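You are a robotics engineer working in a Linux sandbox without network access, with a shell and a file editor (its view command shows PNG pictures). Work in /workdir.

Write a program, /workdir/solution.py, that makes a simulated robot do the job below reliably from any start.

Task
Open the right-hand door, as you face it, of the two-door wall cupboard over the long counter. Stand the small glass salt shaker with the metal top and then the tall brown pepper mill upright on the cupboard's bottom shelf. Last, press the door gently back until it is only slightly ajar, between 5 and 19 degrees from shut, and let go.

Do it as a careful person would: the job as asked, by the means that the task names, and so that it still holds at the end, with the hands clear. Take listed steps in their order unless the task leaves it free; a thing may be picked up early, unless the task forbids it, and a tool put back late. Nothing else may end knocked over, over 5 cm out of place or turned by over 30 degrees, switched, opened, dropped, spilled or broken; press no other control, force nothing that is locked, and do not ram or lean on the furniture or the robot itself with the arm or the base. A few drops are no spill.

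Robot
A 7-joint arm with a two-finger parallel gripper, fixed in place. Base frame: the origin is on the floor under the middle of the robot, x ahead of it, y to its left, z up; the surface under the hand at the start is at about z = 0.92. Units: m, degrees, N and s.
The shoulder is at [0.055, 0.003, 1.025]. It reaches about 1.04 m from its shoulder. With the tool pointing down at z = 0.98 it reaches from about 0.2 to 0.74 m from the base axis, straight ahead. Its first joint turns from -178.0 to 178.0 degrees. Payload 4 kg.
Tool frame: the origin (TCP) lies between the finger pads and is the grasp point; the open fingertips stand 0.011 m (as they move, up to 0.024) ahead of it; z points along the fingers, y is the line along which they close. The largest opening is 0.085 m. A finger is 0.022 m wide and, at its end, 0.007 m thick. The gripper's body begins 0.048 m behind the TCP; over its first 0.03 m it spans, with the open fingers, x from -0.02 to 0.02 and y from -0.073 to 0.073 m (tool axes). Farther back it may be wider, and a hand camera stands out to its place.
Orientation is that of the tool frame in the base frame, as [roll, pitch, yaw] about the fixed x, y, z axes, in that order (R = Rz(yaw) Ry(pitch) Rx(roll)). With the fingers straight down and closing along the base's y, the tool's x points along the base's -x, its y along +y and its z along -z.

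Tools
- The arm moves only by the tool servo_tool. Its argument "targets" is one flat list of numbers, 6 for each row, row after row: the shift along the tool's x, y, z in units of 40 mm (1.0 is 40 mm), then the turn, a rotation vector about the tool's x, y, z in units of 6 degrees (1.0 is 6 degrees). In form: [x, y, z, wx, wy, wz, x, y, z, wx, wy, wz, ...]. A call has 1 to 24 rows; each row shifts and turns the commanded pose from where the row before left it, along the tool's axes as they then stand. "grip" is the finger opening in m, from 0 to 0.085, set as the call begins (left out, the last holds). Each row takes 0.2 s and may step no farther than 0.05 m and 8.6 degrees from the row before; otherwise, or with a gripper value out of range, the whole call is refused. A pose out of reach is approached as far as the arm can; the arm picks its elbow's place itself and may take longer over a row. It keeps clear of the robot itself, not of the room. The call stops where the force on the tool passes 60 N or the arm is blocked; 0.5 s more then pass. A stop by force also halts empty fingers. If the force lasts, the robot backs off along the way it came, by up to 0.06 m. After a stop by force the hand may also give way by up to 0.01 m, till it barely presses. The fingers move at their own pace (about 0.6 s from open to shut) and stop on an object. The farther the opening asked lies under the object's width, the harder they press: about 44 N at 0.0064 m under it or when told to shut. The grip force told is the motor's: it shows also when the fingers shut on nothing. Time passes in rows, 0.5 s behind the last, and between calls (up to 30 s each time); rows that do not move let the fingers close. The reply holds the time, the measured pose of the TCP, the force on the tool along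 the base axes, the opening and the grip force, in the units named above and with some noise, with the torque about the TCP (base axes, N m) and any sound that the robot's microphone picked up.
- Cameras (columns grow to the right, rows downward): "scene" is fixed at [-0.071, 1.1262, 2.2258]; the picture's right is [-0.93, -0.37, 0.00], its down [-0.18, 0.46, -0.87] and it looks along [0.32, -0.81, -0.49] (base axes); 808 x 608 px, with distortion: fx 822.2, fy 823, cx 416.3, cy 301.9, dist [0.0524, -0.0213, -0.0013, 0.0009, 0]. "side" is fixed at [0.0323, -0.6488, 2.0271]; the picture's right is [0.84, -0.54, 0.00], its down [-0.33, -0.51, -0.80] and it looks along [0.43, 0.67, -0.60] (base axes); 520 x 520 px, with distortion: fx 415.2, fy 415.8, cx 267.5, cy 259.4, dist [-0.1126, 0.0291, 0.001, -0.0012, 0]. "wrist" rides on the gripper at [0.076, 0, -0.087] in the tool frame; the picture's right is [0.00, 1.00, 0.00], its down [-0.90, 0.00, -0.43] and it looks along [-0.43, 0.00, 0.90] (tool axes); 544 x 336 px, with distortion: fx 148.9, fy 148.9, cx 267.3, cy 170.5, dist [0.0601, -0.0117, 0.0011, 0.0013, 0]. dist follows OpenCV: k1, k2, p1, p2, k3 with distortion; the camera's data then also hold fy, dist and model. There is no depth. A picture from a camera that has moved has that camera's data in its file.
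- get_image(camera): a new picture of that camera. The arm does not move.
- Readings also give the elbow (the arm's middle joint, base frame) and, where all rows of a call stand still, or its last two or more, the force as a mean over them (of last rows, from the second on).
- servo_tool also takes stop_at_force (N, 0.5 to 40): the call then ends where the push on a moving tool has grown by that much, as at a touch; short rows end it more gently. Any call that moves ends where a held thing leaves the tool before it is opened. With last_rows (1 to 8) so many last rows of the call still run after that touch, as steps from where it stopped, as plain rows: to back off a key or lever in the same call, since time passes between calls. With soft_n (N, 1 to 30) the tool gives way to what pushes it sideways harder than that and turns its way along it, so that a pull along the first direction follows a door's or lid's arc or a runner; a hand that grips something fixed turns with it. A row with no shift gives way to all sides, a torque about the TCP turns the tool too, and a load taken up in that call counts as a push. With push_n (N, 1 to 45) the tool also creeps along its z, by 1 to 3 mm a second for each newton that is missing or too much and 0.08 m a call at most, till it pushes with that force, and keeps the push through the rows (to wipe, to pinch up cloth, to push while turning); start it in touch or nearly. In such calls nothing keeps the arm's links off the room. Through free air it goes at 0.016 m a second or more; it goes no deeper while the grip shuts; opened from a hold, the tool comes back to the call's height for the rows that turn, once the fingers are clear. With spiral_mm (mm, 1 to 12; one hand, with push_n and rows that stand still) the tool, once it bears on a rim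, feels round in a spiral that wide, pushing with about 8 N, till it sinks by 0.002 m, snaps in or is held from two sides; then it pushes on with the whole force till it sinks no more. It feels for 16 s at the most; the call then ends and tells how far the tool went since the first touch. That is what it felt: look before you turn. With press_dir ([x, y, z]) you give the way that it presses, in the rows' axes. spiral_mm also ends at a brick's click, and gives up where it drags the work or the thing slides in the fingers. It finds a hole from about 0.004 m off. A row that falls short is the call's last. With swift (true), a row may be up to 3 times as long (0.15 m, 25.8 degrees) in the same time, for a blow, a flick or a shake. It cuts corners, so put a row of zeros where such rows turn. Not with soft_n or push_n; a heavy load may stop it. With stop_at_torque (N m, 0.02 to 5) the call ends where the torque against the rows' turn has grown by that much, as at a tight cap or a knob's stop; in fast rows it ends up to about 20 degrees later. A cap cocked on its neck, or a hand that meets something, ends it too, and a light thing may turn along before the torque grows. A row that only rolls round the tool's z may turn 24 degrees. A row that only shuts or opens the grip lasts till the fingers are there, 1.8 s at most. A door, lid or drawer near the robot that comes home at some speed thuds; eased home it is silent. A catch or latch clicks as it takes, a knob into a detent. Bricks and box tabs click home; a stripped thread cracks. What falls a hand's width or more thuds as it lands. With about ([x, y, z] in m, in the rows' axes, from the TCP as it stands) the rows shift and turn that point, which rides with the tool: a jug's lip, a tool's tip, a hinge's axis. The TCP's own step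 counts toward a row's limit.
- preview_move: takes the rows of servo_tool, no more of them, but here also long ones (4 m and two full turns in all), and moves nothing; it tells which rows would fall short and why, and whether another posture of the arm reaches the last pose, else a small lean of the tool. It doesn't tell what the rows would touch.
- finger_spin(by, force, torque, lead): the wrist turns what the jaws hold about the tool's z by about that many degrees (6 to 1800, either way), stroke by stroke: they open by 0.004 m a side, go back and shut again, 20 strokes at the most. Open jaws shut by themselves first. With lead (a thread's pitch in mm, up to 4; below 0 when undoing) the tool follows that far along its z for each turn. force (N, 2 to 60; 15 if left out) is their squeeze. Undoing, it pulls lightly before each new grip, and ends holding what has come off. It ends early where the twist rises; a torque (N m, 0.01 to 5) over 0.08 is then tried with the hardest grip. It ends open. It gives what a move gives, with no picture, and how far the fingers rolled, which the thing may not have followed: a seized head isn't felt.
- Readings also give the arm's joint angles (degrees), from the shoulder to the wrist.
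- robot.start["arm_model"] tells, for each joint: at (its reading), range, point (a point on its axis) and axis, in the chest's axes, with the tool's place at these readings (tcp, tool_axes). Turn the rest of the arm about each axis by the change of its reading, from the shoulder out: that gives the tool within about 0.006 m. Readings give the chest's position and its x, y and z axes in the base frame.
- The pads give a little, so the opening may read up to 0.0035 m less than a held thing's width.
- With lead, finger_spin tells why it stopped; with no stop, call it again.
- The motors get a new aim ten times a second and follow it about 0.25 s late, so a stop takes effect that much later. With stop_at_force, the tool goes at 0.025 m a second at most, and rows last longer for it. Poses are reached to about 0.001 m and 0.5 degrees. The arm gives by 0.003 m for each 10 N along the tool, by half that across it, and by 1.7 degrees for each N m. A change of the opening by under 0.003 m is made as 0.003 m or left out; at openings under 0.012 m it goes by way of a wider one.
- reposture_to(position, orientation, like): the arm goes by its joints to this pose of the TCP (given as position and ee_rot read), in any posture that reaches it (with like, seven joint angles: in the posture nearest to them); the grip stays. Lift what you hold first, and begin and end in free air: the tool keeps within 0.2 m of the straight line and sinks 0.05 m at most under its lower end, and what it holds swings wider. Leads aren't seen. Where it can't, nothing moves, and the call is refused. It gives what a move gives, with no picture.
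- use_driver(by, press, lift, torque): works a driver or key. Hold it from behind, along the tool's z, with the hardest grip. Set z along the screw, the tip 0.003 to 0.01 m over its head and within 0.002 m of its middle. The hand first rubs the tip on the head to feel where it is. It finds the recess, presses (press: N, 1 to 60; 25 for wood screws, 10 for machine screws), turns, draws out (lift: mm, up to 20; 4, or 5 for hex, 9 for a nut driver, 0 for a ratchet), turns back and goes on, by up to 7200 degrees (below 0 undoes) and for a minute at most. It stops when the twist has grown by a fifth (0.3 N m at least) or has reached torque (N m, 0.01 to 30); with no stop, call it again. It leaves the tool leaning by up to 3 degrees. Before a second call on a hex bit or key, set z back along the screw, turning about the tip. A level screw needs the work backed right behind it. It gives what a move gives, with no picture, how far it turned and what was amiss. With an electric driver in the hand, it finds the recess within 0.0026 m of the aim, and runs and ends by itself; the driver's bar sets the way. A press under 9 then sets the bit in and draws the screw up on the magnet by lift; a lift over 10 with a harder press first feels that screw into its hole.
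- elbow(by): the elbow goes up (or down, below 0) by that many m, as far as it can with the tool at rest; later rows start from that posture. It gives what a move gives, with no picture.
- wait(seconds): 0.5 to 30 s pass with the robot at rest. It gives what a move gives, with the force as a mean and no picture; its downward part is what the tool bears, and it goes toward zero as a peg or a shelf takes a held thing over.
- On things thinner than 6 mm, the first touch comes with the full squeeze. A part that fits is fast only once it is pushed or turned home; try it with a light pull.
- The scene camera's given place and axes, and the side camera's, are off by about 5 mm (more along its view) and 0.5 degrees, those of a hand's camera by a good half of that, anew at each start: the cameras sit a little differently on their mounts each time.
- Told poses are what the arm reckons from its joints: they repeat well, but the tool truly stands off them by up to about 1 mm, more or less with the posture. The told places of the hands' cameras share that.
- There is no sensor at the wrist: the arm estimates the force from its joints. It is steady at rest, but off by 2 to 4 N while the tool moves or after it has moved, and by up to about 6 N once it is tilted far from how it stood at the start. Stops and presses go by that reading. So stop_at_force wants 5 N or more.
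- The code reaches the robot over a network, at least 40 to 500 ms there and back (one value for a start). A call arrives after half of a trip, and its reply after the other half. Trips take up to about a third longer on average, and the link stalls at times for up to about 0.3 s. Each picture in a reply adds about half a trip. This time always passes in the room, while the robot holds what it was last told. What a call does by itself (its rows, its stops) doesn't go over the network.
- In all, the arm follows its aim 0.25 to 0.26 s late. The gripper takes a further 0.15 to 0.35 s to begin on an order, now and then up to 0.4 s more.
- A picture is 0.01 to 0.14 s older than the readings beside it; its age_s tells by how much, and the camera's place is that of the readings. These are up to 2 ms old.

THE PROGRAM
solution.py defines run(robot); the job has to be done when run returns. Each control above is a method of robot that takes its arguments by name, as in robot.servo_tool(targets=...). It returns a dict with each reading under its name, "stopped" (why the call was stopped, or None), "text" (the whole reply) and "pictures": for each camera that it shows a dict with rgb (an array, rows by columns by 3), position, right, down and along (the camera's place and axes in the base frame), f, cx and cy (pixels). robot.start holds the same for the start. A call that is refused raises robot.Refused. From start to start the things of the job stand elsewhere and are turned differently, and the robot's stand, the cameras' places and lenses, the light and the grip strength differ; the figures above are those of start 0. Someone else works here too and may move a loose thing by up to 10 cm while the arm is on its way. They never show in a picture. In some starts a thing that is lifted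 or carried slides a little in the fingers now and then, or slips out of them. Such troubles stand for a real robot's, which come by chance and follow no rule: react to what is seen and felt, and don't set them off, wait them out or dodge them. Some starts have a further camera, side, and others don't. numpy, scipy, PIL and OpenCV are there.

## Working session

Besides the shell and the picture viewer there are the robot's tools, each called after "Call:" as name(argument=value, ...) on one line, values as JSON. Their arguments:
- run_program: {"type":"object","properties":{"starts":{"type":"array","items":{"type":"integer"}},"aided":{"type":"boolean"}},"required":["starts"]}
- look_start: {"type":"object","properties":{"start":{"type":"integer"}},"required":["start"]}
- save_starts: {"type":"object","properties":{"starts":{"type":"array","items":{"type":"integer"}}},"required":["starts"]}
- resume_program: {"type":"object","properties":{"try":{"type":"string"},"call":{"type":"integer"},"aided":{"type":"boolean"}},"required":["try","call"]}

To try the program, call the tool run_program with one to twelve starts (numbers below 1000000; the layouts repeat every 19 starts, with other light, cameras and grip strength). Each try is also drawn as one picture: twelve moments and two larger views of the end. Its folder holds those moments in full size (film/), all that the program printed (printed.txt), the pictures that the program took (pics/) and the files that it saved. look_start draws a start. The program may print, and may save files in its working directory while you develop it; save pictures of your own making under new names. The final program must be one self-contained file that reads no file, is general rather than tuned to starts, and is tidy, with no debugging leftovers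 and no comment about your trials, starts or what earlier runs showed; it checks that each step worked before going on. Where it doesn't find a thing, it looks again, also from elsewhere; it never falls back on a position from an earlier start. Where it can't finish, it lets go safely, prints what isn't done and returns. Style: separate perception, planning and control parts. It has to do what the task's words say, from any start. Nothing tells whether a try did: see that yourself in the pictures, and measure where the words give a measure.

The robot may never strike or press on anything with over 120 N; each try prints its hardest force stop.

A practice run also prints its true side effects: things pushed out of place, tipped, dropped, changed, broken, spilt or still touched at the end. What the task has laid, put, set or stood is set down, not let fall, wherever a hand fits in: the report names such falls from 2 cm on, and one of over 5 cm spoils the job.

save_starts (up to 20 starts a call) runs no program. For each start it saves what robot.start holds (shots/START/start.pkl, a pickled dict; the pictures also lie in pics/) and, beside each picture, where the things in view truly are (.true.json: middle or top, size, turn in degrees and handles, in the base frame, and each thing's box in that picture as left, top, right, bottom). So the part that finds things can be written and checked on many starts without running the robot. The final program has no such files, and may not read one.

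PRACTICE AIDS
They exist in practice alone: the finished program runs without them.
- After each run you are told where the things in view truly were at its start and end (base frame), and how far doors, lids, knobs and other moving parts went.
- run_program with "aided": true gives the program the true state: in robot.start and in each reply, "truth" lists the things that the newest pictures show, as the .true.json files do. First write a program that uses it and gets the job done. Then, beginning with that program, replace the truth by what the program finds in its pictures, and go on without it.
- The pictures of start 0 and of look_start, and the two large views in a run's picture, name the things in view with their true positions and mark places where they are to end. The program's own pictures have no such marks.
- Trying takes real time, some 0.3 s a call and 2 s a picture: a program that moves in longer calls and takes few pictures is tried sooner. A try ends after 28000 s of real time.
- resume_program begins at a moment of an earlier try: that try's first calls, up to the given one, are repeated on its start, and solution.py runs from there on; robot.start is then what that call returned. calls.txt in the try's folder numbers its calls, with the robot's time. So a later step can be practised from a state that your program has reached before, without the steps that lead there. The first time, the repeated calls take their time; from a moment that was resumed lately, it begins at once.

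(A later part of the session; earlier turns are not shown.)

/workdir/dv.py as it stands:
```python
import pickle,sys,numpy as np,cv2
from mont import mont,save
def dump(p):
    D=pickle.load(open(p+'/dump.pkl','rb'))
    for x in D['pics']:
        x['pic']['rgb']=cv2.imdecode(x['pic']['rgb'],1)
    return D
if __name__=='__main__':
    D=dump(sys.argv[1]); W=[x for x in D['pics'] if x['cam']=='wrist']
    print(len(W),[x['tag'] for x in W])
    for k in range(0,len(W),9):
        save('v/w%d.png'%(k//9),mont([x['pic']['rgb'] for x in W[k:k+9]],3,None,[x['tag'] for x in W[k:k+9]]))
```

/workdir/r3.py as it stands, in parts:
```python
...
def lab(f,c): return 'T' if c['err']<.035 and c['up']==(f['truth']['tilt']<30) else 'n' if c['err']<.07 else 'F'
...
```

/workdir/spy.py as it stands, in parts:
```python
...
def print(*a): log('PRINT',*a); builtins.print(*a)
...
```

```bash
cd /workdir && sed -n 331,640p src/c_planning.py
```

```text
    origin: np.ndarray
    legs: np.ndarray            # a tuple of them for each trial
    tries: np.ndarray           # how often a search has gone on from each

    @classmethod
    def begin(cls, postures, poses, costs=0.0):
        q, poses = np.atleast_2d(postures, poses)
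        legs, zeros = np.empty(len(q), object), np.zeros(len(q))
        legs.fill(())
        return cls(q.copy(), poses.copy(), zeros + costs, np.arange(len(q)), legs, zeros)

    def __getitem__(self, index):
        return Trials(*(values[index] for values in vars(self).values()))

    def __add__(self, other):
        return Trials(*map(np.concatenate, zip(vars(self).values(), vars(other).values())))

    @property
    def alive(self):
        return np.isfinite(self.cost)

    def thinned(self):
        """The cheapest of each group of trials that end in much the same posture."""
        order = np.argsort(self.cost)
        return self[order[np.unique(np.round(self.q[order] / 0.45), axis=0, return_index=True)[1]]]


class Rehearsal:
    """Works out what the arm will do on its way to a manoeuvre and in it, and what that costs."""

    LEAST_GAP, TRAVEL_GAP, GOOD_GAP = 0.006, 0.018, 0.035
    LEAST_SLACK, TRAVEL_SLACK = 5 * DEG, 10 * DEG

    def __init__(self, arm, room, hand, manoeuvre, postures):
        self.arm, self.room, self.hand, self.manoeuvre = arm, room, hand, manoeuvre
        self.clearance = Clearance(room, hand, aloft=True)
        self.effort = 2.0 if hand.item else 1.0
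        # A way may begin in a tighter spot than it would choose.
        self.least_gaps = np.minimum(self.TRAVEL_GAP, self.clearance(arm.forward(postures)).min(0) - 0.003)
        self.least_slack = min(self.TRAVEL_SLACK, arm.slack(postures).min() - 2 * DEG)

    def _step(self, trials, index, q, poses, clearance, door=None, travelling=True):
        """Move some trials on to poses near by; returns how strained they are there."""
        q, links, error, ease = self.arm.solve(q, poses, 2)
        gaps, slack = clearance(links, door), self.arm.slack(q)
        good = (error < 0.002) & (ease > 0.02) & (np.abs(q - trials.q[index]).max(1) < 25 * DEG)
        if travelling:
            good &= (gaps > self.least_gaps).all(1) & (slack > self.least_slack)
            gaps = gaps - 0.015
        else:
            good &= (gaps.min(1) > self.LEAST_GAP) & (slack > self.LEAST_SLACK)
        trials.q[index], trials.pose[index] = q, poses
        trials.cost[index[~good]] = np.inf
        return (((np.maximum(self.GOOD_GAP - gaps, 0) / 0.02) ** 3).sum(1)
                + (np.maximum(22 * DEG - slack, 0) / (10 * DEG)) ** 2
                + (np.maximum(0.08 - ease, 0) / 0.03) ** 2)

    def travel(self, trials, legs):
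        """Add a leg to each trial."""
        for k, leg in enumerate(legs):
            trials.legs[k] += (leg,)
        self._glide(trials, legs[:, :5])
        self._swivel(trials, legs[:, 5])

    def _glide(self, trials, ends):
        begins, span = trials.pose.copy(), ends - trials.pose
        trials.cost += self.effort * (travel_cost(span) + 0.1)
        counts = np.ceil(np.maximum(np.linalg.norm(span[:, :3], axis=1) / 0.045,
                                    np.linalg.norm(span[:, 3:], axis=1) / (9 * DEG)))
        for step in range(1, int(counts.max()) + 1):
            index = np.flatnonzero(trials.alive & (counts >= step))
            if not len(index):
                break
            poses = begins[index] + span[index] * (step / counts[index, None])
            strain = self._step(trials, index, trials.q[index], poses, self.clearance)
            strain += np.maximum(-poses[:, 0], 0) / 0.03        # the hand keeps in front of the robot
            if self.hand.item:      # a load is carried over the counter rather than the floor
                strain += np.maximum(COUNTER_FRONT + 0.15 - self.room.kitchen.from_base(poses[:, :3])[:, 0], 0) / 0.05
            trials.cost[index] += 0.15 * strain

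    def _swivel(self, trials, heights):
        index = np.flatnonzero(trials.alive & np.isfinite(heights))
        trials.cost[index] += 0.25 * self.effort
        for _ in range(24):
            height, direction, rate = self.arm.swivel(trials.q[index])
            rise = heights[index] - height
            busy = np.abs(rise) > 0.004
            trials.cost[index[busy & (rate < 0.008)]] = np.inf
            busy &= trials.alive[index]
            index, turn = index[busy], np.clip(rise[busy] / rate[busy], -0.2, 0.2)
            if not len(index):
                return
            moved = trials.q[index] + turn[:, None] * direction[busy]
            strain = self._step(trials, index, moved, trials.pose[index], self.clearance)
            trials.cost[index] += 0.15 * strain + 0.2 * self.effort * np.abs(turn)
        trials.cost[index] = np.inf

    def perform(self, trials, choices, begin=0):
        """Let each trial do the manoeuvre with its choice, from a step on."""
        paths, doors = self.manoeuvre.path(choices), self.manoeuvre.doors(choices)
        worst = np.zeros(len(choices))
        for step, stage in list(enumerate(self.manoeuvre.stages(self.room)))[begin:]:
            index = np.flatnonzero(trials.alive)
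            if not len(index):
                break
            strain = self._step(trials, index, trials.q[index], paths[index, step], Clearance(*stage),
                                None if doors is None else doors[index, step], travelling=False)
            trials.cost[index] += strain / paths.shape[1]
            worst[index] = np.maximum(worst[index], strain)
        trials.cost += 0.5 * worst + self.manoeuvre.dislike(choices)


def travel_cost(span):
    return np.linalg.norm(span[..., :3], axis=-1) + 0.25 * np.linalg.norm(span[..., 3:5], axis=-1)


class Planner:
    """Chooses how to do a manoeuvre and how to get there, by rehearsing many ways."""

    JOINT_WEIGHTS = np.array([1.0, 1.2, 0.7, 1.0, 0.5, 0.7, 0.35])
    PATIENCE, MOST_GROWTHS = 3, 40
    FAIR_TRAVEL, REGRIP_COST = 8.0, 7.0
    VIA_SPREAD, HIGHEST_VIA = np.array([0.12, 0.12, 0.12, 0.5, 0.35]), 1.85

    def __init__(self, arm):
        self.arm = arm
        self.random = np.random.default_rng(0)

    def options(self, room, manoeuvre, count=1800):
        """Good ways to do a manoeuvre from unlike postures, however the arm got there; the best first."""
        low, high = np.array(manoeuvre.bounds).T
        hand = manoeuvre.stages(room)[0][1]
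        rehearsal = Rehearsal(self.arm, room, hand, manoeuvre, self.arm.rest[None])
        arrival = rehearsal.clearance
        found = []
        for spread in (0.0, 0.2, 0.1):
            if found:
                parents = self.random.choice(found, count // 3)
                choices = self.random.normal([option.choice for option in parents], spread * (high - low))
                choices = np.clip(choices, low, high)
                seeds = self.random.normal([option.first for option in parents], 2 * spread)
            else:
                choices = self.random.uniform(low, high, (count, len(low)))
                seeds = self.random.uniform(*self.arm.limits.T, (count, 7))
            poses = manoeuvre.path(choices)[:, 0]
            first, links, _, _ = self.arm.solve(seeds, poses, 16)
            can_arrive = (arrival(links).min(1) > Rehearsal.TRAVEL_GAP) & (self.arm.slack(first) > Rehearsal.TRAVEL_SLACK)
            trials = Trials.begin(first, poses, np.where(can_arrive, 0.0, np.inf))
            rehearsal.perform(trials, choices)
            found += [Option(*row) for row in zip(trials.cost, choices, first) if np.isfinite(row[0])]
            found = self._unlike(found, lambda option: option.first, 24)
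        return found

    @staticmethod
    def _unlike(candidates, posture, most):
        kept = []
        for candidate in sorted(candidates, key=lambda candidate: candidate.cost):
            if all(np.abs(posture(candidate) - posture(other)).max() > 0.7 for other in kept):
                kept.append(candidate)
                if len(kept) == most:
                    break
        return kept

    def plans(self, room, hand, manoeuvre, options, starts, count=700):
        """Plans that end in unlike postures, the best first. starts are the Trials to set out from."""
        if not options:
            return []
        rehearsal = Rehearsal(self.arm, room, hand, manoeuvre, starts.q)
        tree, found, thrift = starts + starts[:0], [], 1.0
        for growth in range(self.MOST_GROWTHS):
            found += self._finish(rehearsal, self._aim(rehearsal, tree, options, thrift, count))
            best = min([plan.cost for plan in found], default=np.inf)
            if best < starts.cost.min() + options[0].cost + rehearsal.effort * (0.5 + 0.4 * growth):
                break
            tree += self._advance(rehearsal, self._aim(rehearsal, tree, options, thrift, count))
            if not found and growth >= self.PATIENCE:       # a long way round will have to do
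                tree, thrift = tree + self._roam(rehearsal, tree, count), 0.7 * thrift
            tree = tree.thinned()
        found = self._unlike(found, lambda plan: plan.last, 8)
        for spread in (0.6, 0.4, 0.2) * (1 if thrift == 1 else 3) if found else ():
            best = found[0]
            shorter = [replace(best, legs=np.delete(best.legs, k, 0)) for k in range(len(best.legs) - 1)]
            for plan in [best] + shorter:
                found += self._vary(rehearsal, starts, plan, spread, count // (3 if plan is best else 12))
            found = self._unlike(found, lambda plan: plan.last, 8)
        return found

    def _aim(self, rehearsal, tree, options, thrift, count):
        """Promising pairs of a trial and an option: the trials, and the choices, poses and postures."""
        choices, firsts = (np.array([getattr(option, name) for option in options]) for name in ("choice", "first"))
        goals = np.repeat(rehearsal.manoeuvre.path(choices)[None, :, 0], len(tree.q), 0)
        goals[..., 3] = nearest_turn(goals[..., 3], tree.pose[:, None, 3])
        costs = (thrift * (tree.cost[:, None] + [option.cost for option in options])
                 + 0.4 * np.sqrt(tree.tries / 4)[:, None] + rehearsal.effort * travel_cost(goals - tree.pose[:, None])
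                 + 0.8 * np.linalg.norm((firsts - tree.q[:, None]) * self.JOINT_WEIGHTS, axis=2))
        odds = 1.0 / (0.7 + costs - costs.min()).ravel() ** 4
        trial, option = np.unravel_index(self.random.choice(odds.size, count, p=odds / odds.sum()), costs.shape)
        np.add.at(tree.tries, trial, 1)
        goals = goals[trial, option]
        turn = goals[:, 3] - tree.pose[trial, 3]
        goals[:, 3] -= 2 * np.pi * np.sign(turn) * (self.random.random(count) < 0.5 * np.abs(turn) / np.pi - 0.1)
        return tree[trial], choices[option], goals, firsts[option]

    def _advance(self, rehearsal, aims):
        """Trials that go one leg farther, about towards the manoeuvre."""
        trials, _, goals, _ = aims
        share = self.random.uniform(-0.6, 1.0, (len(goals), 1))
        share = np.where(self.random.random(goals.shape) < (0, 0, 0, 0.3, 0.3), self.random.uniform(-0.6, 1.4, goals.shape), share)
        return self._branch(rehearsal, trials, trials.pose + np.clip(share, 0, 1) * (goals - trials.pose))

    def _roam(self, rehearsal, tree, count):
        """Trials that go one leg farther in any direction, mostly from where few have been."""
        _, cells, crowds = np.unique(np.round(tree.q[:, :3] / 0.45), axis=0, return_inverse=True, return_counts=True)
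        odds = 1.0 / crowds[cells.ravel()] ** 2
        trials = tree[self.random.choice(odds.size, count, p=odds / odds.sum())]
        return self._branch(rehearsal, trials, trials.pose)

    def _branch(self, rehearsal, trials, poses):
        """Those of the trials that get to somewhere near the poses, some with a change of the elbow's height."""
        count = len(poses)
        vias = self.random.normal(poses, self.random.uniform(0.2, 2.0, (count, 1)) * self.VIA_SPREAD)
        vias[:, 2] = np.minimum(vias[:, 2], self.HIGHEST_VIA)
        stay = self.random.random(count) < 0.1
        vias[stay] = trials.pose[stay]
        heights = self.arm.swivel(trials.q)[0] + self.random.normal(0, 0.1, count)
        heights[~stay & (self.random.random(count) < 0.6)] = np.nan
        rehearsal.travel(trials, np.c_[self._level(rehearsal.hand, vias, trials.pose), heights])
        trials.tries[:] = 0
        return trials[trials.alive]

    @staticmethod
    def _level(hand, poses, before):
        """The poses with a held item about upright, or at least no less so than before."""
        if hand.item:
            poses[..., 4] = np.clip(poses[..., 4], hand.dip - 12 * DEG, np.maximum(hand.dip + 12 * DEG, before[..., 4]))
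        return poses

    def _finish(self, rehearsal, aims):
        """Plans in which the trials go straight on to the manoeuvre."""
        trials, choices, goals, firsts = aims
        choices = self._jitter(rehearsal.manoeuvre, choices, 0.25 * self.random.random((len(goals), 1)) ** 2)
        heights = self.random.normal(self.arm.swivel(firsts)[0], 0.02)
        heights[self.random.random(len(goals)) < 0.5] = np.nan
        return self._conclude(rehearsal, trials, np.c_[goals, heights], choices)

    def _jitter(self, manoeuvre, choices, spread):
        low, high = np.array(manoeuvre.bounds).T
        return np.clip(self.random.normal(choices, spread * (high - low)), low, high)

    def _conclude(self, rehearsal, trials, legs, choices):
        """Plans from trials with a last leg, which is bent to end where the manoeuvre begins."""
        goals = rehearsal.manoeuvre.path(choices)[:, 0]
        goals[:, 3] = nearest_turn(goals[:, 3], legs[:, 3])
        rehearsal.travel(trials, np.c_[goals, legs[:, 5]])
        rehearsal.perform(trials, choices)
        return [Plan(trials.cost[k], rehearsal.manoeuvre, choices[k], np.array(trials.legs[k]), trials.q[k],
                     trials.origin[k]) for k in np.flatnonzero(trials.alive)]

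    def _vary(self, rehearsal, starts, plan, spread, count):
        """Plans much like the given one; the first that is tried is the plan itself."""
        spread = spread * np.linspace(0, 1, count)[:, None]
        trials = starts[np.full(count, plan.origin)]
        legs = self.random.normal(plan.legs, spread[:, None] * np.r_[self.VIA_SPREAD, 0.1])
        for k in range(len(plan.legs) - 1):
            rehearsal.travel(trials, self._level(rehearsal.hand, legs[:, k], trials.pose))
        return self._conclude(rehearsal, trials, legs[:, -1], self._jitter(plan.manoeuvre, plan.choice, spread / 2))

    def _ways(self, room, item, dips, put):
        """Pairs of a pick and a put that the arm can do, each with its options and after its least cost."""
        ways = []
        for first in (Pick(room, item, dip) for dip in dips):
            second = put(room.without(item), first.hand)
            options = self.options(room, first)
            onward = options and self.options(room.without(item), second)
            if onward:
                ways.append((options[0].cost + onward[0].cost, first, options, second, onward))
        return sorted(ways, key=lambda way: way[0])

    def handling(self, room, item, start):
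        """Plans to pick an item, and to put it on the shelf or else where it can be gripped better."""
        best, best_cost = None, np.inf
        for dips, put, bother in ((item.dips, Place, 0.0), (item.dips[:2] + Pick.STEEP_DIPS, SetDown, self.REGRIP_COST)):
            for least, first, options, second, onward in self._ways(room, item, dips, put):
                if best_cost < least + bother + self.FAIR_TRAVEL:
                    break
                picks = self.plans(room, Hand(), first, options, start)
                ends = picks and Trials.begin(*zip(*[(plan.last, plan.path[-1], plan.cost) for plan in picks]))
                puts = picks and self.plans(room.without(item), first.hand, second, onward, ends)
                if puts and puts[0].cost + bother < best_cost:
                    best, best_cost = (picks[puts[0].origin], puts[0]), puts[0].cost + bother
            if best_cost < self.REGRIP_COST + self.FAIR_TRAVEL:
                break
        if not best:
            raise Trouble(f"there is no way to take the {item.name} from where it is")
        return best

    def review(self, room, hand, plan, start, count=1):
        """The plan, or with count > 1 the best one like it, as it goes from start; None if it fails."""
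        rehearsal = Rehearsal(self.arm, room, hand, plan.manoeuvre, start.q)
        found = self._vary(rehearsal, start, replace(plan, origin=0), 0.2, count)
        return min(found, key=lambda plan: plan.cost, default=None)
```

```bash
cd /workdir && cat spy.py sm.sh sub.py; cat r1.py r2.py r3.py; ls runs | tail -30
```

```text
# ---- practice harness (not part of the final program)
import pickle,time,traceback,builtins
np.set_printoptions(precision=3,suppress=True,linewidth=220)
LOG=open('log.txt','w')
def log(*a): builtins.print(*a,file=LOG,flush=True)
def print(*a): log('PRINT',*a); builtins.print(*a)
class Spy:
    def __init__(s,r):
        s.r=r; s.start=dict(r.start); s.Refused=r.Refused; s.log=[]; s.pics=[]; s.truth={}; s.tr(r.start); s.last=r.start; s.tag='start'; s.job=None; s.lifts=0
        if NOSIDE: s.start['pictures']={k:v for k,v in r.start['pictures'].items() if k!='side'}
        for c,p in r.start['pictures'].items(): s.keep(c,p,r.start)
    def tr(s,o):
        for x in o.get('truth') or []: s.truth[x['name']]=x
    def keep(s,cam,p,o):
        p=dict(p); p['rgb']=cv2.imencode('.png',p['rgb'])[1]
        s.pics.append(dict(cam=cam,pic=p,tag=s.tag,truth=dict(s.truth),seen=[x['name'] for x in o.get('truth') or []],reading={k:v for k,v in s.last.items() if k not in('pictures','truth')},call=len(s.log),kitchen=s.job and s.job.room and tuple(vars(s.job.room.kitchen).values()),hand=s.job and (s.job.hand.item and s.job.hand.item.name,s.job.hand.dip,s.job.hand.drop)))
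    def __getattr__(s,n):
        def f(**kw):
            s.tag='/'.join(x.name for x in traceback.extract_stack() if x.name in vars(Job) and x.name not in('do','attempt','go','move','__init__'))
            try: o=getattr(s.r,n)(**kw)
            except s.Refused as e: log('  REFUSED',n,e); raise
            s.tr(o); oo={k:v for k,v in o.items() if k not in('pictures','truth')}; s.log.append((n,kw,oo,s.tag))
            if n=='get_image': s.keep(kw['camera'],o['pictures'][kw['camera']],o); log('  %d pic %s %s'%(len(s.log),kw['camera'],s.tag))
            else:
                s.last=o
                log('  %d %s t%.0f'%(len(s.log),n[:5],o['t']),s.tag.split('/')[-1],'r%d'%(len(kw.get('targets',[]))//6),{k:round(v,3) for k,v in kw.items() if k!='targets'} or '',o['position'],'F',o['force'],'g',o['finger_gap'],o['finger_force'],np.round(o['joint angles']).astype(int),(o['stopped'] or '')[:70],o.get('heard',''))
            return o
        return f
def true(it):
    t=SPY.truth.get(it.name); return t and (t['centre'],t.get('tilt'))
def wrap(cls,name,show):
    raw=vars(cls)[name]; f=getattr(cls,name)
    def g(*a,**k):
        t=time.time(); r=f(*a,**k); m=show(r,*a,**k)
        if m: log('*',name,m,'%.1fs'%(time.time()-t))
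        return r
    setattr(cls,name,staticmethod(g) if isinstance(raw,classmethod) else g)
def kerr(K):
    d=SPY.truth.get('right pantry cupboard door')
    if not d: return np.array([K.x,K.y,K.yaw/DEG])
    if not hasattr(Spy,'K'):
        piv=np.array(d['pivot']); h=np.array(d['handles'][0])-piv; Spy.K=Kitchen(piv[0],piv[1],np.radians(5*round(np.degrees(np.arctan2(h[1],h[0])-np.arctan2(0.362,-0.038))/5)))
    return 'err',np.r_[(Spy.K.from_base(K.to_base([-0.038,0.362,0]))-[-0.038,0.362,0])[:2]*1000,(K.yaw-Spy.K.yaw)/DEG].round(1)
def sp(it,s): return '%s %s %s true %s'%(it.name[:4],s.point(it.height/2),'up' if s.upright else 'lie%.0f'%np.degrees(np.arctan2(s.axis[1],s.axis[0])),true(it))
def pl(p): return p and '%s c%.1f L%d E%d %s'%(type(p.manoeuvre).__name__,p.cost,len(p.legs),np.isfinite(p.legs[:,5]).sum(),p.choice)
wrap(CupboardFinder,'kitchen',lambda r,*a:'%s m%.2f'%(kerr(r[0]),r[1]))
wrap(CupboardFinder,'refined',lambda r,*a:'%s m%.2f'%(kerr(r[0]),r[1]))
wrap(CupboardFinder,'door',lambda r,p,*a:'%.1f m%.2f n%d true %s'%(r[0]/DEG,r[1],len(p),SPY.truth.get('right pantry cupboard door',{}).get('now')))
wrap(Job,'locate',lambda r,j,it,p:'sup%.2f close%.2f %s'%(r.support,r.close,sp(it,r.spot)) if r else '%s NONE %s'%(it.name,true(it)))
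for n in('standing','again'): wrap(ItemFinder,n,lambda r,f,*a:'m%.2f %s'%(r[1],sp(f.item,r[0])) if traceback.extract_stack()[-3].name in vars(Job) else None)
wrap(ItemFinder,'held',lambda r,f,p,tcp,tool,h:'drop %.4f m%.2f was %.4f true %s'%(*r,h.drop,true(f.item) and (round(tcp[2]-true(f.item)[0][2]+f.item.height/2,4),true(f.item)[1])))
wrap(Planner,'handling',lambda r,*a:'dip %.0f %s | %s'%(r[0].manoeuvre.hand.dip/DEG,pl(r[0]),pl(r[1])))
wrap(Job,'plan',lambda r,*a:pl(r))
wrap(Planner,'review',lambda r,s,room,h,p,st,n:'n%d %.1f -> %s'%(n,p.cost,pl(r)) if n>1 or not r else None)
_put=Job.put
def put(j,plan):
    SPY.lifts+=1
    if SPY.lifts in DROPS:
        rng=np.random.default_rng(int(SPY.start['joint angles'][0]*10+9999)+SPY.lifts)
        j.driver.glide(j.driver.pose+[0,0,-0.06,0,rng.uniform(.15,.5)],0.02)
        log('FORCED DROP'); j.driver._note(SPY.servo_tool(targets=[0.,0,0,0,0,0]*3,grip=0.085)); j.driver.loaded=False; raise Slipped('forced drop')
    return _put(j,plan)
Job.put=put
def run(robot):
    global SPY
    SPY=Spy(robot); t=time.time()
    try: SPY.job=Job(SPY); SPY.job.do()
    except Exception: log(traceback.format_exc()); raise
    finally: pickle.dump(dict(log=SPY.log,pics=SPY.pics),open('dump.pkl','wb')); log('real %.0f s'%(time.time()-t))
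#!/bin/bash
# compact summary of the logs of one batch
for d in runs/$1_start*; do echo "== $d $(tail -1 $d/log.txt)"; grep -E '^\*|PRINT|FORCED|REFUSED|Error|stopped' $d/log.txt | grep -vE 'review n1|review n250.*-> [A-Z][a-z]+ c|changed by as much as was ask.*XX' | grep -vE "${2:-^$}" | sed -E 's/np\.float64//g; s/\(.err., array//; s/ [0-9.]+s$//' | cut -c1-${3:-150}; done
def sub(f,pairs):
    s=open(f).read()
    for a,b in pairs:
        assert s.count(a)==1,(f,a,s.count(a))
        s=s.replace(a,b)
    open(f,'w').write(s)
def between(f,a,b,new):
    s=open(f).read(); i=s.index(a); j=s.index(b,i) if b else len(s)
    open(f,'w').write(s[:i]+new+s[j:])
# dataset of candidates: look_round sets with truth
exec(open('pev.py').read())
import pickle
def sets(pattern):
    for d in sorted(glob.glob(pattern)):
        D=dump(d); e=calib2(D); P=D['pics']
        for k,x in enumerate(P):
            if x['cam']=='wrist' and x['tag'].split('/')[-1] in('find','take'):
                g=[x]+[y for y in P[k+1:k+3] if y['cam']!='wrist' and y['tag']==x['tag'] and y['call']<=x['call']+2]
                yield d,g,e
if __name__=='__main__':
    part=int(sys.argv[1]); out=[]; seen={}
    for n,(d,g,e) in enumerate(list(sets('runs/010_start53'))+list(sets('runs/012_start64'))+list(sets('runs/013*'))):
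        key=(d,tuple(np.round(g[0]['reading']['position'],2)))
        if key in seen: continue
        seen[key]=1
        if sum(k[0]==d for k in seen)>14 or len(seen)%2!=part: continue
        K=Kitchen(*g[0]['kitchen']); P=[mk2(x,e) for x in g]
        for it in(SALT,PEPPER):
            t=g[-1]['truth'][it.name]
            if t['centre'][2]>1.1 or t['centre'][2]<.9: continue
            F=ItemFinder(it); C=[]
            for up in(True,False):
                for p in P:
                    for area in(AREA,np.clip(square(K.from_base(t['centre']),.1),*np.transpose(AREA)[...,None])):
                        s,m=(F.standing if up else F.lying)([p],K,area)
                        if m>.3 and not any(s.near(c,.015) for c in C): C.append(s)
            out.append(dict(d=d,call=g[0]['call'],item=it.name,truth=t,C=[(c.foot,c.axis) for c in C]))
    pickle.dump(out,open('cand%d.pkl'%part,'wb'))
exec(open('r1.py').read().split("if __name__")[0])
part=int(sys.argv[1]); R=pickle.load(open('cand%d.pkl'%part,'rb')); idx={}
for r in R: idx.setdefault((r['d'],r['call']),[]).append(r)
out=[]
for d,g,e in list(sets('runs/010_start53'))+list(sets('runs/012_start64'))+list(sets('runs/013*')):
    if (d,g[0]['call']) not in idx: continue
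    K=Kitchen(*g[0]['kitchen']); P=[mk2(x,e) for x in g]
    med=[]
    for p in P:
        c,seen=p.colour(K.to_base(lattice(np.arange(-.42,-.16,.02),np.arange(-.45,.8,.02),[.92]))); med.append(np.median(c[seen],0) if seen.sum()>5 else np.zeros(3))
    for r in idx[d,g[0]['call']]:
        it=SALT if r['item']==SALT.name else PEPPER; F=ItemFinder(it); t=r['truth']; rows=[]
        for foot,ax in r['C']:
            s=Spot(foot,ax); mid=s.point(it.height/2); per=[]
            for p,md in zip(P,med):
                s2,m=F.again([p],K,s,.024); feet,axes=s2.foot[None,None],s2.axis[None,None]; radius=it.radius
                view = unit(feet + it.height / 2 * axes - p.position); aside = unit(np.cross(view, axes)); along, across = np.cross(aside, view), np.linspace(-0.4, 0.4, 4)[:, None] * radius * aside
                body = feet + np.linspace(*F.look.body, 4)[:, None] * axes; top = feet + F.heights[-1] * axes + across
                b,sb=p.colour(np.stack([body + 1.6 * radius * aside, body - 1.6 * radius * aside, feet + across - 1.5 * radius * along, top + 1.5 * radius * along])); i,si=p.colour(body)
                parts=[p.alignment(*x,Picture.FINE)[0].mean() for x in F.outline(s2.foot[None],s2.axis[None],p.position)]
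                per.append(dict(m=m,parts=parts,col=F._colour_score(p,s2.foot[None],s2.axis[None])[0],b=b[:,0]-md,sb=sb[:,0],i=i[0]-md,si=si[0],dist=np.linalg.norm(mid-p.position),shift=np.linalg.norm(s2.foot-s.foot),med=md))
            rows.append(dict(up=s.upright,mid=mid,k=K.from_base(mid),err=np.linalg.norm(mid-t['centre']),per=per,h=np.degrees(np.arctan2(ax[1],ax[0]))))
        out.append(dict(d=d[-2:],call=r['call'],item=it.name[:4],truth=t,rows=rows))
pickle.dump(out,open('feat%d.pkl'%part,'wb'))
import pickle,numpy as np
np.set_printoptions(precision=2,suppress=True,linewidth=220)
F=sorted(pickle.load(open('feat0.pkl','rb'))+pickle.load(open('feat1.pkl','rb')),key=lambda f:(f['item'],f['d'],f['call']))
def lab(f,c): return 'T' if c['err']<.035 and c['up']==(f['truth']['tilt']<30) else 'n' if c['err']<.07 else 'F'
def sup(c): return sum(max(p['m']-.3,0) for p in c['per'])
if __name__=='__main__':
  for f in F:
    o=''
    for L,up in(('T',None),('n',None),('F',True),('F',False)):
        C=[c for c in f['rows'] if lab(f,c)==L and up in(None,c['up'])]
        if C:
            c=max(C,key=sup); o+=' | %s%s %.2f %s'%(L,'u' if c['up'] else 'l',sup(c),' '.join('%2.0f'%(100*p['m']) for p in c['per']))+(' x%.2f'%c['k'][0] if L=='F' else '')
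        else: o+=' | -'
    if f['item']=='salt' or f['truth']['tilt']>30: print(f['d'],f['call'],f['item'],'L' if f['truth']['tilt']>30 else 'U',o)
007_start48
007_start49
007_start50
007_start51
008_start0
008_start1
009_start52
009_start53
010_start52
010_start53
011_start54
011_start55
011_start56
011_start57
011_start58
011_start59
011_start61
011_start62
012_start63
012_start64
012_start65
012_start67
012_start73
012_start81
013_start66
013_start68
013_start69
013_start70
013_start71
013_start72
```

View /workdir/start0/pics/000_scene.png

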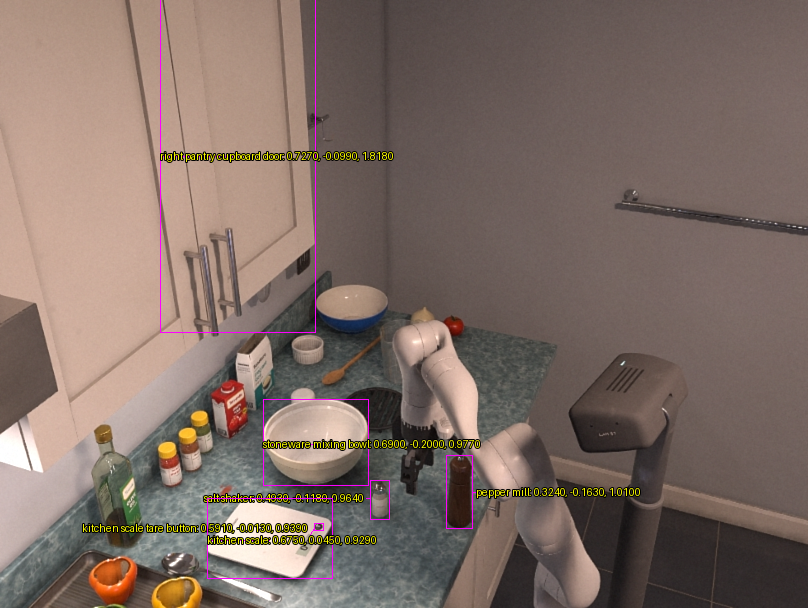

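```bash
cd /workdir && cat pev.py | head -60; python r3.py | cut -c1-150 | head -90
```

```text
import os; os.environ['OMP_NUM_THREADS']='1'
import sys,time,glob
exec(open('src/a_shapes.py').read()+open('src/b_perception.py').read())
cv2.setNumThreads(1)
from cam import load,truth,kframe
from dv import dump
from mont import mont,save
np.set_printoptions(precision=3,suppress=True,linewidth=220)
IDS=[0,1,2]+list(range(4,22))+list(range(23,41))
ARM=Arm(load(0))
def mk(data,reading):
    b=Body(Hand(reading['finger_gap'])); c=b.centres(ARM.forward(np.radians(reading['joint angles'])[None]))[0]
    p=Picture(data,c,b.radii); p.data=data; return p
def kerr(K,T):
    T=Kitchen(*T); d=T.from_base(K.to_base([-0.038,0.362,0]))-[-0.038,0.362,0]; return np.r_[d[:2]*1000,np.degrees(K.yaw-T.yaw)].round(1)
RUNS=sorted(glob.glob('runs/007*'))
def tool_of(r): return np.array(r['position']),Rotation.from_euler('xyz',r['ee_rot'],degrees=True).as_matrix()
def bare(data): return Picture(data,np.array([[9.,9,9]]),np.array([0.01]))
def calib(D):
    return np.mean([mount_error(bare(x['pic']),*tool_of(x['reading']))[0] for x in D['pics'] if x['cam']=='wrist' and x['tag'].split()[0] in('start','cupboard')],0)
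def mk2(x,e):
    d=dict(x['pic'])
    if x['cam']=='wrist': d['position']=d['position']+tool_of(x['reading'])[1]@e
    return mk(d,x['reading'])
def stand(F,P,K,z=0.92,xs=(-.44,-.1),ys=(-.45,.8),count=6):
    def score(g,scale):
        feet=K.to_base(np.c_[g,np.full(len(g),z)]); ax=np.tile(UP,(len(g),1))
        return sum(F.score(p,feet,ax,scale) for p in P)
    g=lattice(np.arange(*xs,0.006),np.arange(*ys,0.006)); sc=in_batches(lambda b:score(b,Picture.COARSE),g)
    return sorted([climb(lambda b:score(b,Picture.FINE),x,(0.003,0.003)) for x in peaks(g,sc,0.025,count)],key=lambda f:-f[1])
def rep(fits,t):
    d=[np.linalg.norm(f[0][:2]-t[:2]) for f in fits]; good=[(f,dd) for f,dd in zip(fits,d) if dd<0.03]; bad=[f for f,dd in zip(fits,d) if dd>=0.03]
    a='%4.1fmm %.2f'%(good[0][1]*1000,good[0][0][1]) if good else '   none    '
    return a+'/%.2f'%(bad[0][1] if bad else 0)+('!' if d[0]>0.03 else ' ')
from cam import proj
def crop(p,F,spots,centre,size=0.09,S=300,gamma=0.7):
    c=p.data; uv=proj(c,centre)
    if not np.isfinite(uv).all(): return np.zeros((S,S,3),np.uint8)
    r=size*c['f']/((centre-c['position'])@c['along']); s=S/2/r
    M=np.array([[s,0,S/2-s*uv[0]],[0,s,S/2-s*uv[1]]]); im=cv2.warpAffine((255*(c['rgb']/255.)**gamma).astype(np.uint8),M,(S,S),flags=cv2.INTER_CUBIC)
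    for sp,col in zip(spots,((0,255,0),(255,0,0),(255,255,0))):
        for pts,_ in F.outline(sp.foot[None],sp.axis[None],p.position):
            for q in proj(c,pts[0]):
                if np.isfinite(q).all(): cv2.circle(im,tuple((M@np.r_[q,1]).round().astype(int).tolist()),1,col,-1)
    return im

AREA=((-.44,-.08),(-.45,.8))
def near(t,r): return ((max(t[0]-r,-.44),t[0]+r),(t[1]-r,t[1]+r))
def er(f,it,x): return '%5.1f %.2f'%(np.linalg.norm(f[0].point(it.height/2)-x[it.name]['centre'])*1000,f[1])
def calib2(D): return np.median([mount_error(bare(x['pic']),*tool_of(x['reading']))[0] for x in [x for x in D['pics'] if x['cam']=='wrist' and x['reading']['finger_gap']>.084][:5]],0)
def pairs(pattern):
    "HIGH and NEAR wrist pictures of each pick"
    for d in sorted(glob.glob(pattern)):
        D=dump(d); e=calib2(D); W=[x for x in D['pics'] if x['cam']=='wrist']
        for a,b in zip(W,W[1:]):
            if b['tag'].endswith('grip_item'):
                tcp=np.array(b['reading']['position']); it=min((SALT,PEPPER),key=lambda i:np.linalg.norm((tcp+.06*tool_of(b['reading'])[1][:,2])-b['truth'][i.name]['centre']))
                yield d,it,mk2(a,e),mk2(b,e),Kitchen(*b['kitchen']),b['truth'][it.name],b
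68 80 pepp L  | Tl 0.52  0 65 47 | - | - | -
68 85 pepp L  | Tl 1.50 82 79 79 | nu 0.12 28 10 42 | Fu 0.09 39 19 21 x-0.27 | -
68 90 pepp L  | Tl 1.43 81 74 79 | nu 0.23 40 11 42 | Fu 0.23 48 -3 35 x-0.29 | -
72 84 pepp L  | Tl 1.38 59 84 85 | - | Fu 0.17 47 -7 -7 x-0.28 | -
72 89 pepp L  | Tl 1.66 87 83 85 | - | Fu 0.19 49 -12 -5 x-0.23 | -
53 21 salt U  | Tu 0.41  3 71 15 | nl 0.39  0 69 13 | Fu 0.24  0 37 47 x-0.14 | Fl 0.35  0 41 54 x-0.13
53 27 salt U  | Tu 0.71 56 75  0 | nl 0.50 40 71  3 | Fu 0.13  0 25 43 x-0.13 | Fl 0.33 17 41 52 x-0.13
53 37 salt L  | Tl 0.61 50 70  5 | nu 0.22 39 43  1 | Fu 0.25  0 38 46 x-0.14 | Fl 0.32  0 39 54 x-0.13
53 43 salt L  | Tl 0.76 66 70 16 | nu 0.48 66 42 15 | Fu 0.27 39 13 47 x-0.14 | Fl 0.47 41 42 54 x-0.13
53 55 salt L  | Tl 0.83 72 71 17 | nu 0.42 62 40 11 | Fu 0.21 35 16 46 x-0.14 | Fl 0.44 38 42 54 x-0.13
53 59 salt L  | Tl 0.80 69 71 18 | nu 0.46 67 39 12 | Fu 0.30 36 38 46 x-0.14 | Fl 0.45 42 40 52 x-0.13
64 23 salt U  | Tu 0.30  0 60 | nl 0.31  0 61 | - | -
64 31 salt U  | Tu 0.24 54 21 | nl 0.18 48 25 | Fu 0.07  0 37 x-0.09 | Fl 0.26 51 34 x-0.10
64 37 salt U  | Tu 0.29 26 59 | nl 0.26 20 56 | Fu 0.17 47 14 x-0.15 | Fl 0.32 59 32 x-0.10
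64 45 salt U  | Tu 0.30 25 60 | nl 0.27 18 57 | Fu 0.19 49 17 x-0.15 | Fl 0.28 53 35 x-0.09
64 48 salt U  | Tu 0.30 29 60 | nl 0.27 16 57 | Fu 0.21 51 22 x-0.15 | Fl 0.34 56 38 x-0.10
64 59 salt U  | Tu 0.29 26 59 | nl 0.27 19 57 | Fu 0.21 51 19 x-0.15 | Fl 0.32 53 39 x-0.10
64 67 salt U  | Tu 0.29 29 59 | nl 0.26 18 56 | Fu 0.17 47 14 x-0.15 | Fl 0.32 58 34 x-0.10
64 74 salt U  | Tu 0.27 25 57 | nl 0.25 15 55 | Fu 0.09 39  6 x-0.09 | Fl 0.17 47 24 x-0.08
66 21 salt U  | Tu 0.19  0  6 49 | nl 0.10  0 10 40 | Fu 0.11  0 35 36 x-0.10 | Fl 0.25  0 47 38 x-0.13
66 25 salt U  | Tu 0.65 58 48 49 | nl 0.30 47 42 21 | - | Fl 0.32 33 58 23 x-0.07
66 36 salt L  | - | nl 0.02  0 32 25 | Fu 0.12  2 26 42 x-0.27 | Fl 0.54 51 56 37 x-0.08
68 19 salt U  | Tu 0.43  0 73  5 | nl 0.37  0 67  7 | Fu 0.24  0 38 45 x-0.15 | Fl 0.28  0 41 47 x-0.15
68 26 salt U  | Tu 0.62 52 70  5 | nl 0.34 21 64  4 | Fu 0.25 34 37 44 x-0.15 | Fl 0.40 43 42 45 x-0.15
68 38 salt U  | Tu 0.67 53 74  4 | nl 0.37 22 67  6 | Fu 0.24 31 37 45 x-0.15 | Fl 0.49 47 48 44 x-0.14
68 43 salt U  | Tu 0.50 45 65  6 | nl 0.29 25 59  4 | Fu 0.24 30 38 46 x-0.15 | Fl 0.43 43 43 47 x-0.15
69 22 salt U  | Tu 0.36  0 66  8 | nl 0.24  0 54  5 | Fu 0.25  0 39 47 x-0.14 | Fl 0.12  0 28 42 x-0.11
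69 29 salt U  | Tu 0.64 61 63 10 | nl 0.25 33 52  7 | Fu 0.31 32 43 47 x-0.14 | Fl 0.33 48 45 10 x-0.13
69 40 salt U  | Tu 0.16  6 46  4 | nl 0.09 10 39 22 | Fu 0.32 17 42 50 x-0.14 | Fl 0.41 50 49 31 x-0.13
70 22 salt U  | Tu 0.66  0 75 50 | nl 0.46  0 68 38 | - | Fl 0.36  0 45 52 x-0.14
70 27 salt U  | Tu 0.84 47 76 50 | nl 0.46 30 69 37 | - | Fl 0.53 45 45 53 x-0.14
70 39 salt U  | Tu 0.63  3 76 47 | nl 0.47  5 65 42 | - | Fl 0.40 32 45 52 x-0.14
70 43 salt U  | Tu 0.82 43 76 53 | nl 0.50 29 65 45 | - | Fl 0.46 45 39 52 x-0.14
70 55 salt U  | Tu 0.68 39 73 46 | nl 0.43 16 55 47 | - | Fl 0.58 50 45 52 x-0.14
70 60 salt U  | Tu 0.73 39 73 51 | nl 0.43 31 57 45 | - | Fl 0.46 45 38 52 x-0.14
70 67 salt U  | Tu 0.88 53 72 52 | nl 0.43 28 56 46 | - | Fl 0.54 46 46 53 x-0.14
70 71 salt U  | Tu 0.92 59 72 51 | nl 0.41 25 56 45 | - | Fl 0.48 40 45 53 x-0.14
70 75 salt U  | Tu 0.94 58 73 53 | nl 0.44 23 56 48 | - | Fl 0.55 48 45 53 x-0.14
70 82 salt U  | Tu 1.00 67 72 51 | nl 0.43 23 56 47 | - | -
70 87 salt U  | Tu 0.72 39 72 51 | nl 0.43 31 56 46 | - | Fl 0.45 44 39 52 x-0.14
70 96 salt U  | Tu 0.98 63 73 53 | nl 0.71 46 68 47 | - | -
70 101 salt U  | Tu 0.73 37 73 52 | nl 0.44 30 56 48 | - | Fl 0.52 45 45 52 x-0.14
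70 119 salt U  | Tu 0.88 53 73 52 | nl 0.45 21 58 47 | - | Fl 0.53 45 45 52 x-0.14
71 22 salt U  | Tu 0.41  0 14 71 | nl 0.34  0 13 64 | Fu 0.08  0 38  9 x-0.34 | Fl 0.18  0 48 15 x-0.34
71 26 salt U  | Tu 0.65 52 13 72 | nl 0.35 40 12 54 | Fu 0.08 15 38 10 x-0.34 | Fl 0.34 48  0 46 x-0.14
71 41 salt L  | - | - | Fu 0.15  3  3 45 x-0.14 | Fl 0.44 56  0 48 x-0.12
72 20 salt U  | Tu 0.86  0 71 75 | nl 0.52  0 73 39 | - | -
72 28 salt U  | Tu 1.08 50 73 76 | nl 0.66 36 46 74 | - | Fl 0.44 45 45 44 x-0.14
72 40 salt L  | Tl 0.89  0 76 73 | nu 0.48  1 67 40 | Fu 0.11 10 19 41 x-0.14 | Fl 0.14 44  0  0 x-0.42
72 46 salt L  | Tl 1.31 71 77 73 | nu 0.86 69 67 40 | - | -
```

```bash
cd /workdir && cat > r4.py <<'E'
exec(open('r3.py').read().split("if __name__")[0])
T=[];Fa=[]
for f in F:
    if f['item']!='salt': continue
    for c in f['rows']:
        L=lab(f,c)
        for k,p in enumerate(c['per']):
            if p['m']>.36 and L!='n':
                b=p['b']; s=p['sb']; i=p['i']
                row=[p['m'],*np.median(i,0),*np.abs(b[s][:,0]).mean(keepdims=True),b[s][:,0].max(),np.sort(b[s][:,1])[-3],b[s][:,1].mean(),b[s][:,2].mean(),np.sort(b[s][:,2])[2],p['col'],min(p['parts'][:2]),p['parts'][2],p['parts'][3],p['parts'][4],*p['med'],k,c['up']]
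                (T if L=='T' else Fa).append(row)
T=np.array(T);Fa=np.array(Fa); print(len(T),len(Fa))
names='m iL iW iG absbL maxbL hibW meanbW meanbG lowbG col flank foot top knob medL medW medG'.split()
for k,n in enumerate(names): print('%7s'%n,'T',np.percentile(T[:,k],[2,10,50,90,98]),' F',np.percentile(Fa[:,k],[2,10,50,90,98]))
E
python r4.py
```

```text
144 163
      m T [0.39 0.47 0.63 0.75 0.76]  F [0.37 0.38 0.45 0.54 0.58]
     iL T [-0.46 -0.35  0.22  0.65  0.77]  F [-0.92 -0.72  0.4   0.82  1.  ]
     iW T [0.06 0.06 0.12 0.18 0.18]  F [0.01 0.05 0.15 0.23 0.31]
     iG T [-0.07 -0.07 -0.05 -0.03 -0.02]  F [-0.06 -0.05 -0.02  0.02  0.03]
  absbL T [0.07 0.09 0.15 0.26 0.34]  F [0.19 0.27 0.45 0.6  0.77]
  maxbL T [-0.    0.11  0.23  0.36  0.41]  F [-0.36 -0.03  0.75  1.01  1.16]
   hibW T [-0.01 -0.01  0.01  0.07  0.08]  F [-0.03  0.04  0.17  0.22  0.31]
 meanbW T [-0.03 -0.02 -0.01  0.03  0.03]  F [-0.07 -0.02  0.07  0.11  0.16]
 meanbG T [-0.01 -0.01  0.    0.01  0.01]  F [-0.03 -0.03 -0.01  0.01  0.04]
  lowbG T [-0.04 -0.02 -0.    0.    0.01]  F [-0.09 -0.06 -0.05 -0.01  0.01]
    col T [0.61 0.71 0.91 1.   1.  ]  F [0.33 0.41 0.59 0.84 0.91]
  flank T [0.03 0.09 0.31 0.39 0.43]  F [0.01 0.08 0.2  0.41 0.51]
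   foot T [0.01 0.06 0.28 0.52 0.55]  F [-0.23 -0.15  0.04  0.34  0.41]
    top T [-0.    0.02  0.25  0.36  0.4 ]  F [-0.07  0.    0.2   0.36  0.44]
   knob T [0.06 0.09 0.17 0.28 0.33]  F [-0.01  0.03  0.2   0.27  0.32]
   medL T [4.32 4.37 4.58 4.82 4.89]  F [4.13 4.21 4.48 4.84 4.89]
   medW T [-0.17 -0.13 -0.08  0.01  0.02]  F [-0.15 -0.12 -0.06  0.01  0.05]
   medG T [0.03 0.04 0.05 0.07 0.07]  F [-0.03 -0.    0.04  0.06  0.07]
```

```bash
cd /workdir && cat > r5.py <<'E'
exec(open('r3.py').read().split("if __name__")[0])
import sys
K=float(sys.argv[1])
def odd(p):
    b=p['b']; s=p['sb']
    o=np.maximum(np.clip((np.abs(b[...,0])-.35)/.3,0,1),np.clip((b[...,1]-.06)/.07,0,1))
    return (o*s).mean()
def sup(c): return sum(max(p['m']-K*odd(p)-.3,0) for p in c['per'])
for f in F:
    o=''
    for L,up in(('T',None),('n',None),('F',True),('F',False)):
        C=[c for c in f['rows'] if lab(f,c)==L and up in(None,c['up'])]
        if C:
            c=max(C,key=sup); o+=' | %s%s %.2f %s'%(L,'u' if c['up'] else 'l',sup(c),' '.join('%2.0f/%2.0f'%(100*p['m'],100*odd(p)) for p in c['per']) if L!='n' else '')+(' x%.2f'%c['k'][0] if L=='F' else '')
        else: o+=' | -'
    if f['d']!='70' or f['call']<50: print(f['d'],f['call'],f['item'],'L' if f['truth']['tilt']>30 else 'U',o)
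E
python r5.py 0.5 | cut -c1-140 | grep -E 'salt|L  '
```

```text
68 80 pepp L  | Tl 0.40  0/ 0 65/ 3 47/21 | - | - | -
68 85 pepp L  | Tl 1.42 82/ 1 79/ 0 79/14 | nu 0.00  | Fu 0.02 39/14 19/11 21/18 x-0.27 | -
68 90 pepp L  | Tl 1.29 81/21 74/ 1 79/ 8 | nu 0.01  | Fu 0.00 48/40 -3/ 8 35/22 x-0.29 | -
72 84 pepp L  | Tl 1.36 59/ 4 84/ 0 85/ 0 | - | Fu 0.17 47/ 0 -7/21 -7/ 6 x-0.28 | -
72 89 pepp L  | Tl 1.65 87/ 1 83/ 0 85/ 0 | - | Fu 0.19 49/ 0 -12/40 -5/19 x-0.23 | -
53 21 salt U  | Tu 0.41  3/ 0 71/ 1 15/ 5 | nl 0.38  | Fu 0.00 34/60  0/ 0  2/ 7 x-0.15 | Fl 0.00 31/63  0/ 0  7/ 0 x-0.44
53 27 salt U  | Tu 0.71 56/ 0 75/ 1  0/ 0 | nl 0.49  | Fu 0.09  0/ 0 25/44 43/ 7 x-0.13 | Fl 0.00 17/35 41/51 52/47 x-0.13
53 37 salt L  | Tl 0.54 50/ 9 70/ 4  5/19 | nu 0.18  | Fu 0.00  0/ 0 38/39 46/50 x-0.14 | Fl 0.00  0/ 0 39/54 54/50 x-0.13
53 43 salt L  | Tl 0.75 66/ 0 70/ 1 16/41 | nu 0.36  | Fu 0.00 39/40 13/69 47/51 x-0.14 | Fl 0.00 41/48 42/25 54/51 x-0.13
53 55 salt L  | Tl 0.83 72/ 0 71/ 0 17/20 | nu 0.34  | Fu 0.00 35/36 16/50 46/53 x-0.14 | Fl 0.00 38/45 42/27 54/52 x-0.13
53 59 salt L  | Tl 0.80 69/ 0 71/ 0 18/20 | nu 0.34  | Fu 0.00 36/26 38/39 46/51 x-0.14 | Fl 0.00 42/38 40/50 52/50 x-0.13
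64 23 salt U  | Tu 0.30  0/ 0 60/ 0 | nl 0.31  | - | -
64 31 salt U  | Tu 0.23 54/ 1 21/ 7 | nl 0.18  | Fu 0.00  0/ 0 37/72 x-0.09 | Fl 0.06 51/31 34/33 x-0.10
64 37 salt U  | Tu 0.22 26/ 1 59/13 | nl 0.22  | Fu 0.03 47/27 14/50 x-0.15 | Fl 0.00 59/81 32/81 x-0.10
64 45 salt U  | Tu 0.25 25/ 5 60/10 | nl 0.25  | Fu 0.06 49/25 17/91 x-0.15 | Fl 0.00 53/95 35/84 x-0.09
64 48 salt U  | Tu 0.25 29/ 4 60/10 | nl 0.25  | Fu 0.07 51/29 22/92 x-0.15 | Fl 0.00 56/85 38/65 x-0.10
64 59 salt U  | Tu 0.24 26/ 0 59/10 | nl 0.24  | Fu 0.07 51/29 19/92 x-0.15 | Fl 0.00 53/77 39/59 x-0.10
64 67 salt U  | Tu 0.22 29/ 4 59/14 | nl 0.22  | Fu 0.04 47/25 14/50 x-0.15 | Fl 0.00 58/83 34/66 x-0.10
64 74 salt U  | Tu 0.23 25/ 0 57/ 9 | nl 0.24  | Fu 0.07 39/ 3  6/36 x-0.09 | Fl 0.00 47/54 24/65 x-0.08
66 21 salt U  | Tu 0.04  0/ 0  6/ 0 49/31 | nl 0.00  | Fu 0.00  0/ 0 35/71 36/41 x-0.10 | Fl 0.10  0/ 0 12/33 52/25 x-0.27
66 25 salt U  | Tu 0.42 58/ 4 48/10 49/31 | nl 0.20  | - | Fl 0.09  5/32 13/38 51/25 x-0.27
66 36 salt L  | - | nl 0.01  | Fu 0.00 32/51 19/55  0/ 0 x-0.08 | Fl 0.08 13/20 14/39 51/25 x-0.27
68 19 salt U  | Tu 0.43  0/ 0 73/ 0  5/26 | nl 0.36  | Fu 0.00  0/ 0 38/25 45/60 x-0.15 | Fl 0.00 48/76  0/ 0  6/24 x-0.11
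68 26 salt U  | Tu 0.62 52/ 0 70/ 0  5/20 | nl 0.34  | Fu 0.00 34/37 37/25 44/65 x-0.15 | Fl 0.00 51/100 17/38 24/48 x-0.19
68 38 salt U  | Tu 0.66 53/ 0 74/ 3  4/23 | nl 0.35  | Fu 0.00 31/28 37/25 45/60 x-0.15 | Fl 0.00 47/50 48/50 44/61 x-0.14
68 43 salt U  | Tu 0.48 45/ 3 65/ 0  6/20 | nl 0.29  | Fu 0.00 30/35 38/25 46/64 x-0.15 | Fl 0.00 47/50 45/50 23/80 x-0.11
69 22 salt U  | Tu 0.36  0/ 0 66/ 0  8/ 0 | nl 0.24  | Fu 0.14  0/ 0 39/31 47/ 6 x-0.14 | Fl 0.00  0/ 0 28/50 42/70 x-0.11
69 29 salt U  | Tu 0.63 61/ 3 63/ 0 10/ 0 | nl 0.22  | Fu 0.16 32/50 43/30 47/ 1 x-0.14 | Fl 0.06 35/41 37/34 41/10 x-0.14
69 40 salt U  | Tu 0.14  6/ 0 46/ 3  4/ 7 | nl 0.09  | Fu 0.17 17/25 42/27 50/ 7 x-0.14 | Fl 0.05 38/29 42/28 43/16 x-0.14
70 22 salt U  | Tu 0.66  0/ 0 75/ 0 50/ 0 | nl 0.46  | - | Fl 0.00  0/ 0 45/50 52/50 x-0.14
70 27 salt U  | Tu 0.75 47/18 76/ 0 50/ 0 | nl 0.46  | - | Fl 0.00 56/100 16/76 35/91 x-0.07
70 39 salt U  | Tu 0.60  3/25 76/ 2 47/ 4 | nl 0.47  | - | Fl 0.00 45/54 46/50 29/75 x-0.11
70 43 salt U  | Tu 0.68 43/27 76/ 1 53/ 0 | nl 0.50  | - | Fl 0.00 57/96 12/75 35/91 x-0.07
71 22 salt U  | Tu 0.40  0/ 0 14/ 0 71/ 2 | nl 0.33  | Fu 0.00  0/ 0 38/16  9/26 x-0.34 | Fl 0.15  0/ 0 48/ 5 15/50 x-0.34
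71 26 salt U  | Tu 0.51 52/27 13/ 0 72/ 0 | nl 0.33  | Fu 0.00 15/44 38/18 10/44 x-0.34 | Fl 0.16 16/39 46/ 1  9/38 x-0.34
71 41 salt L  | - | - | Fu 0.00 36/75 13/30 12/ 9 x-0.37 | Fl 0.15 51/25  0/ 0 49/25 x-0.14
72 20 salt U  | Tu 0.85  0/ 0 71/ 1 75/ 0 | nl 0.50  | - | -
72 28 salt U  | Tu 1.04 50/ 8 73/ 0 76/ 0 | nl 0.63  | - | Fl 0.00 45/49 45/53 44/53 x-0.14
72 40 salt L  | Tl 0.89  0/ 0 76/ 0 73/ 0 | nu 0.48  | Fu 0.00 10/23 19/68 41/50 x-0.14 | Fl 0.00 44/31  0/ 0  0/ 0 x-0.42
72 46 salt L  | Tl 1.24 71/15 77/ 0 73/ 0 | nu 0.67  | - | -
```

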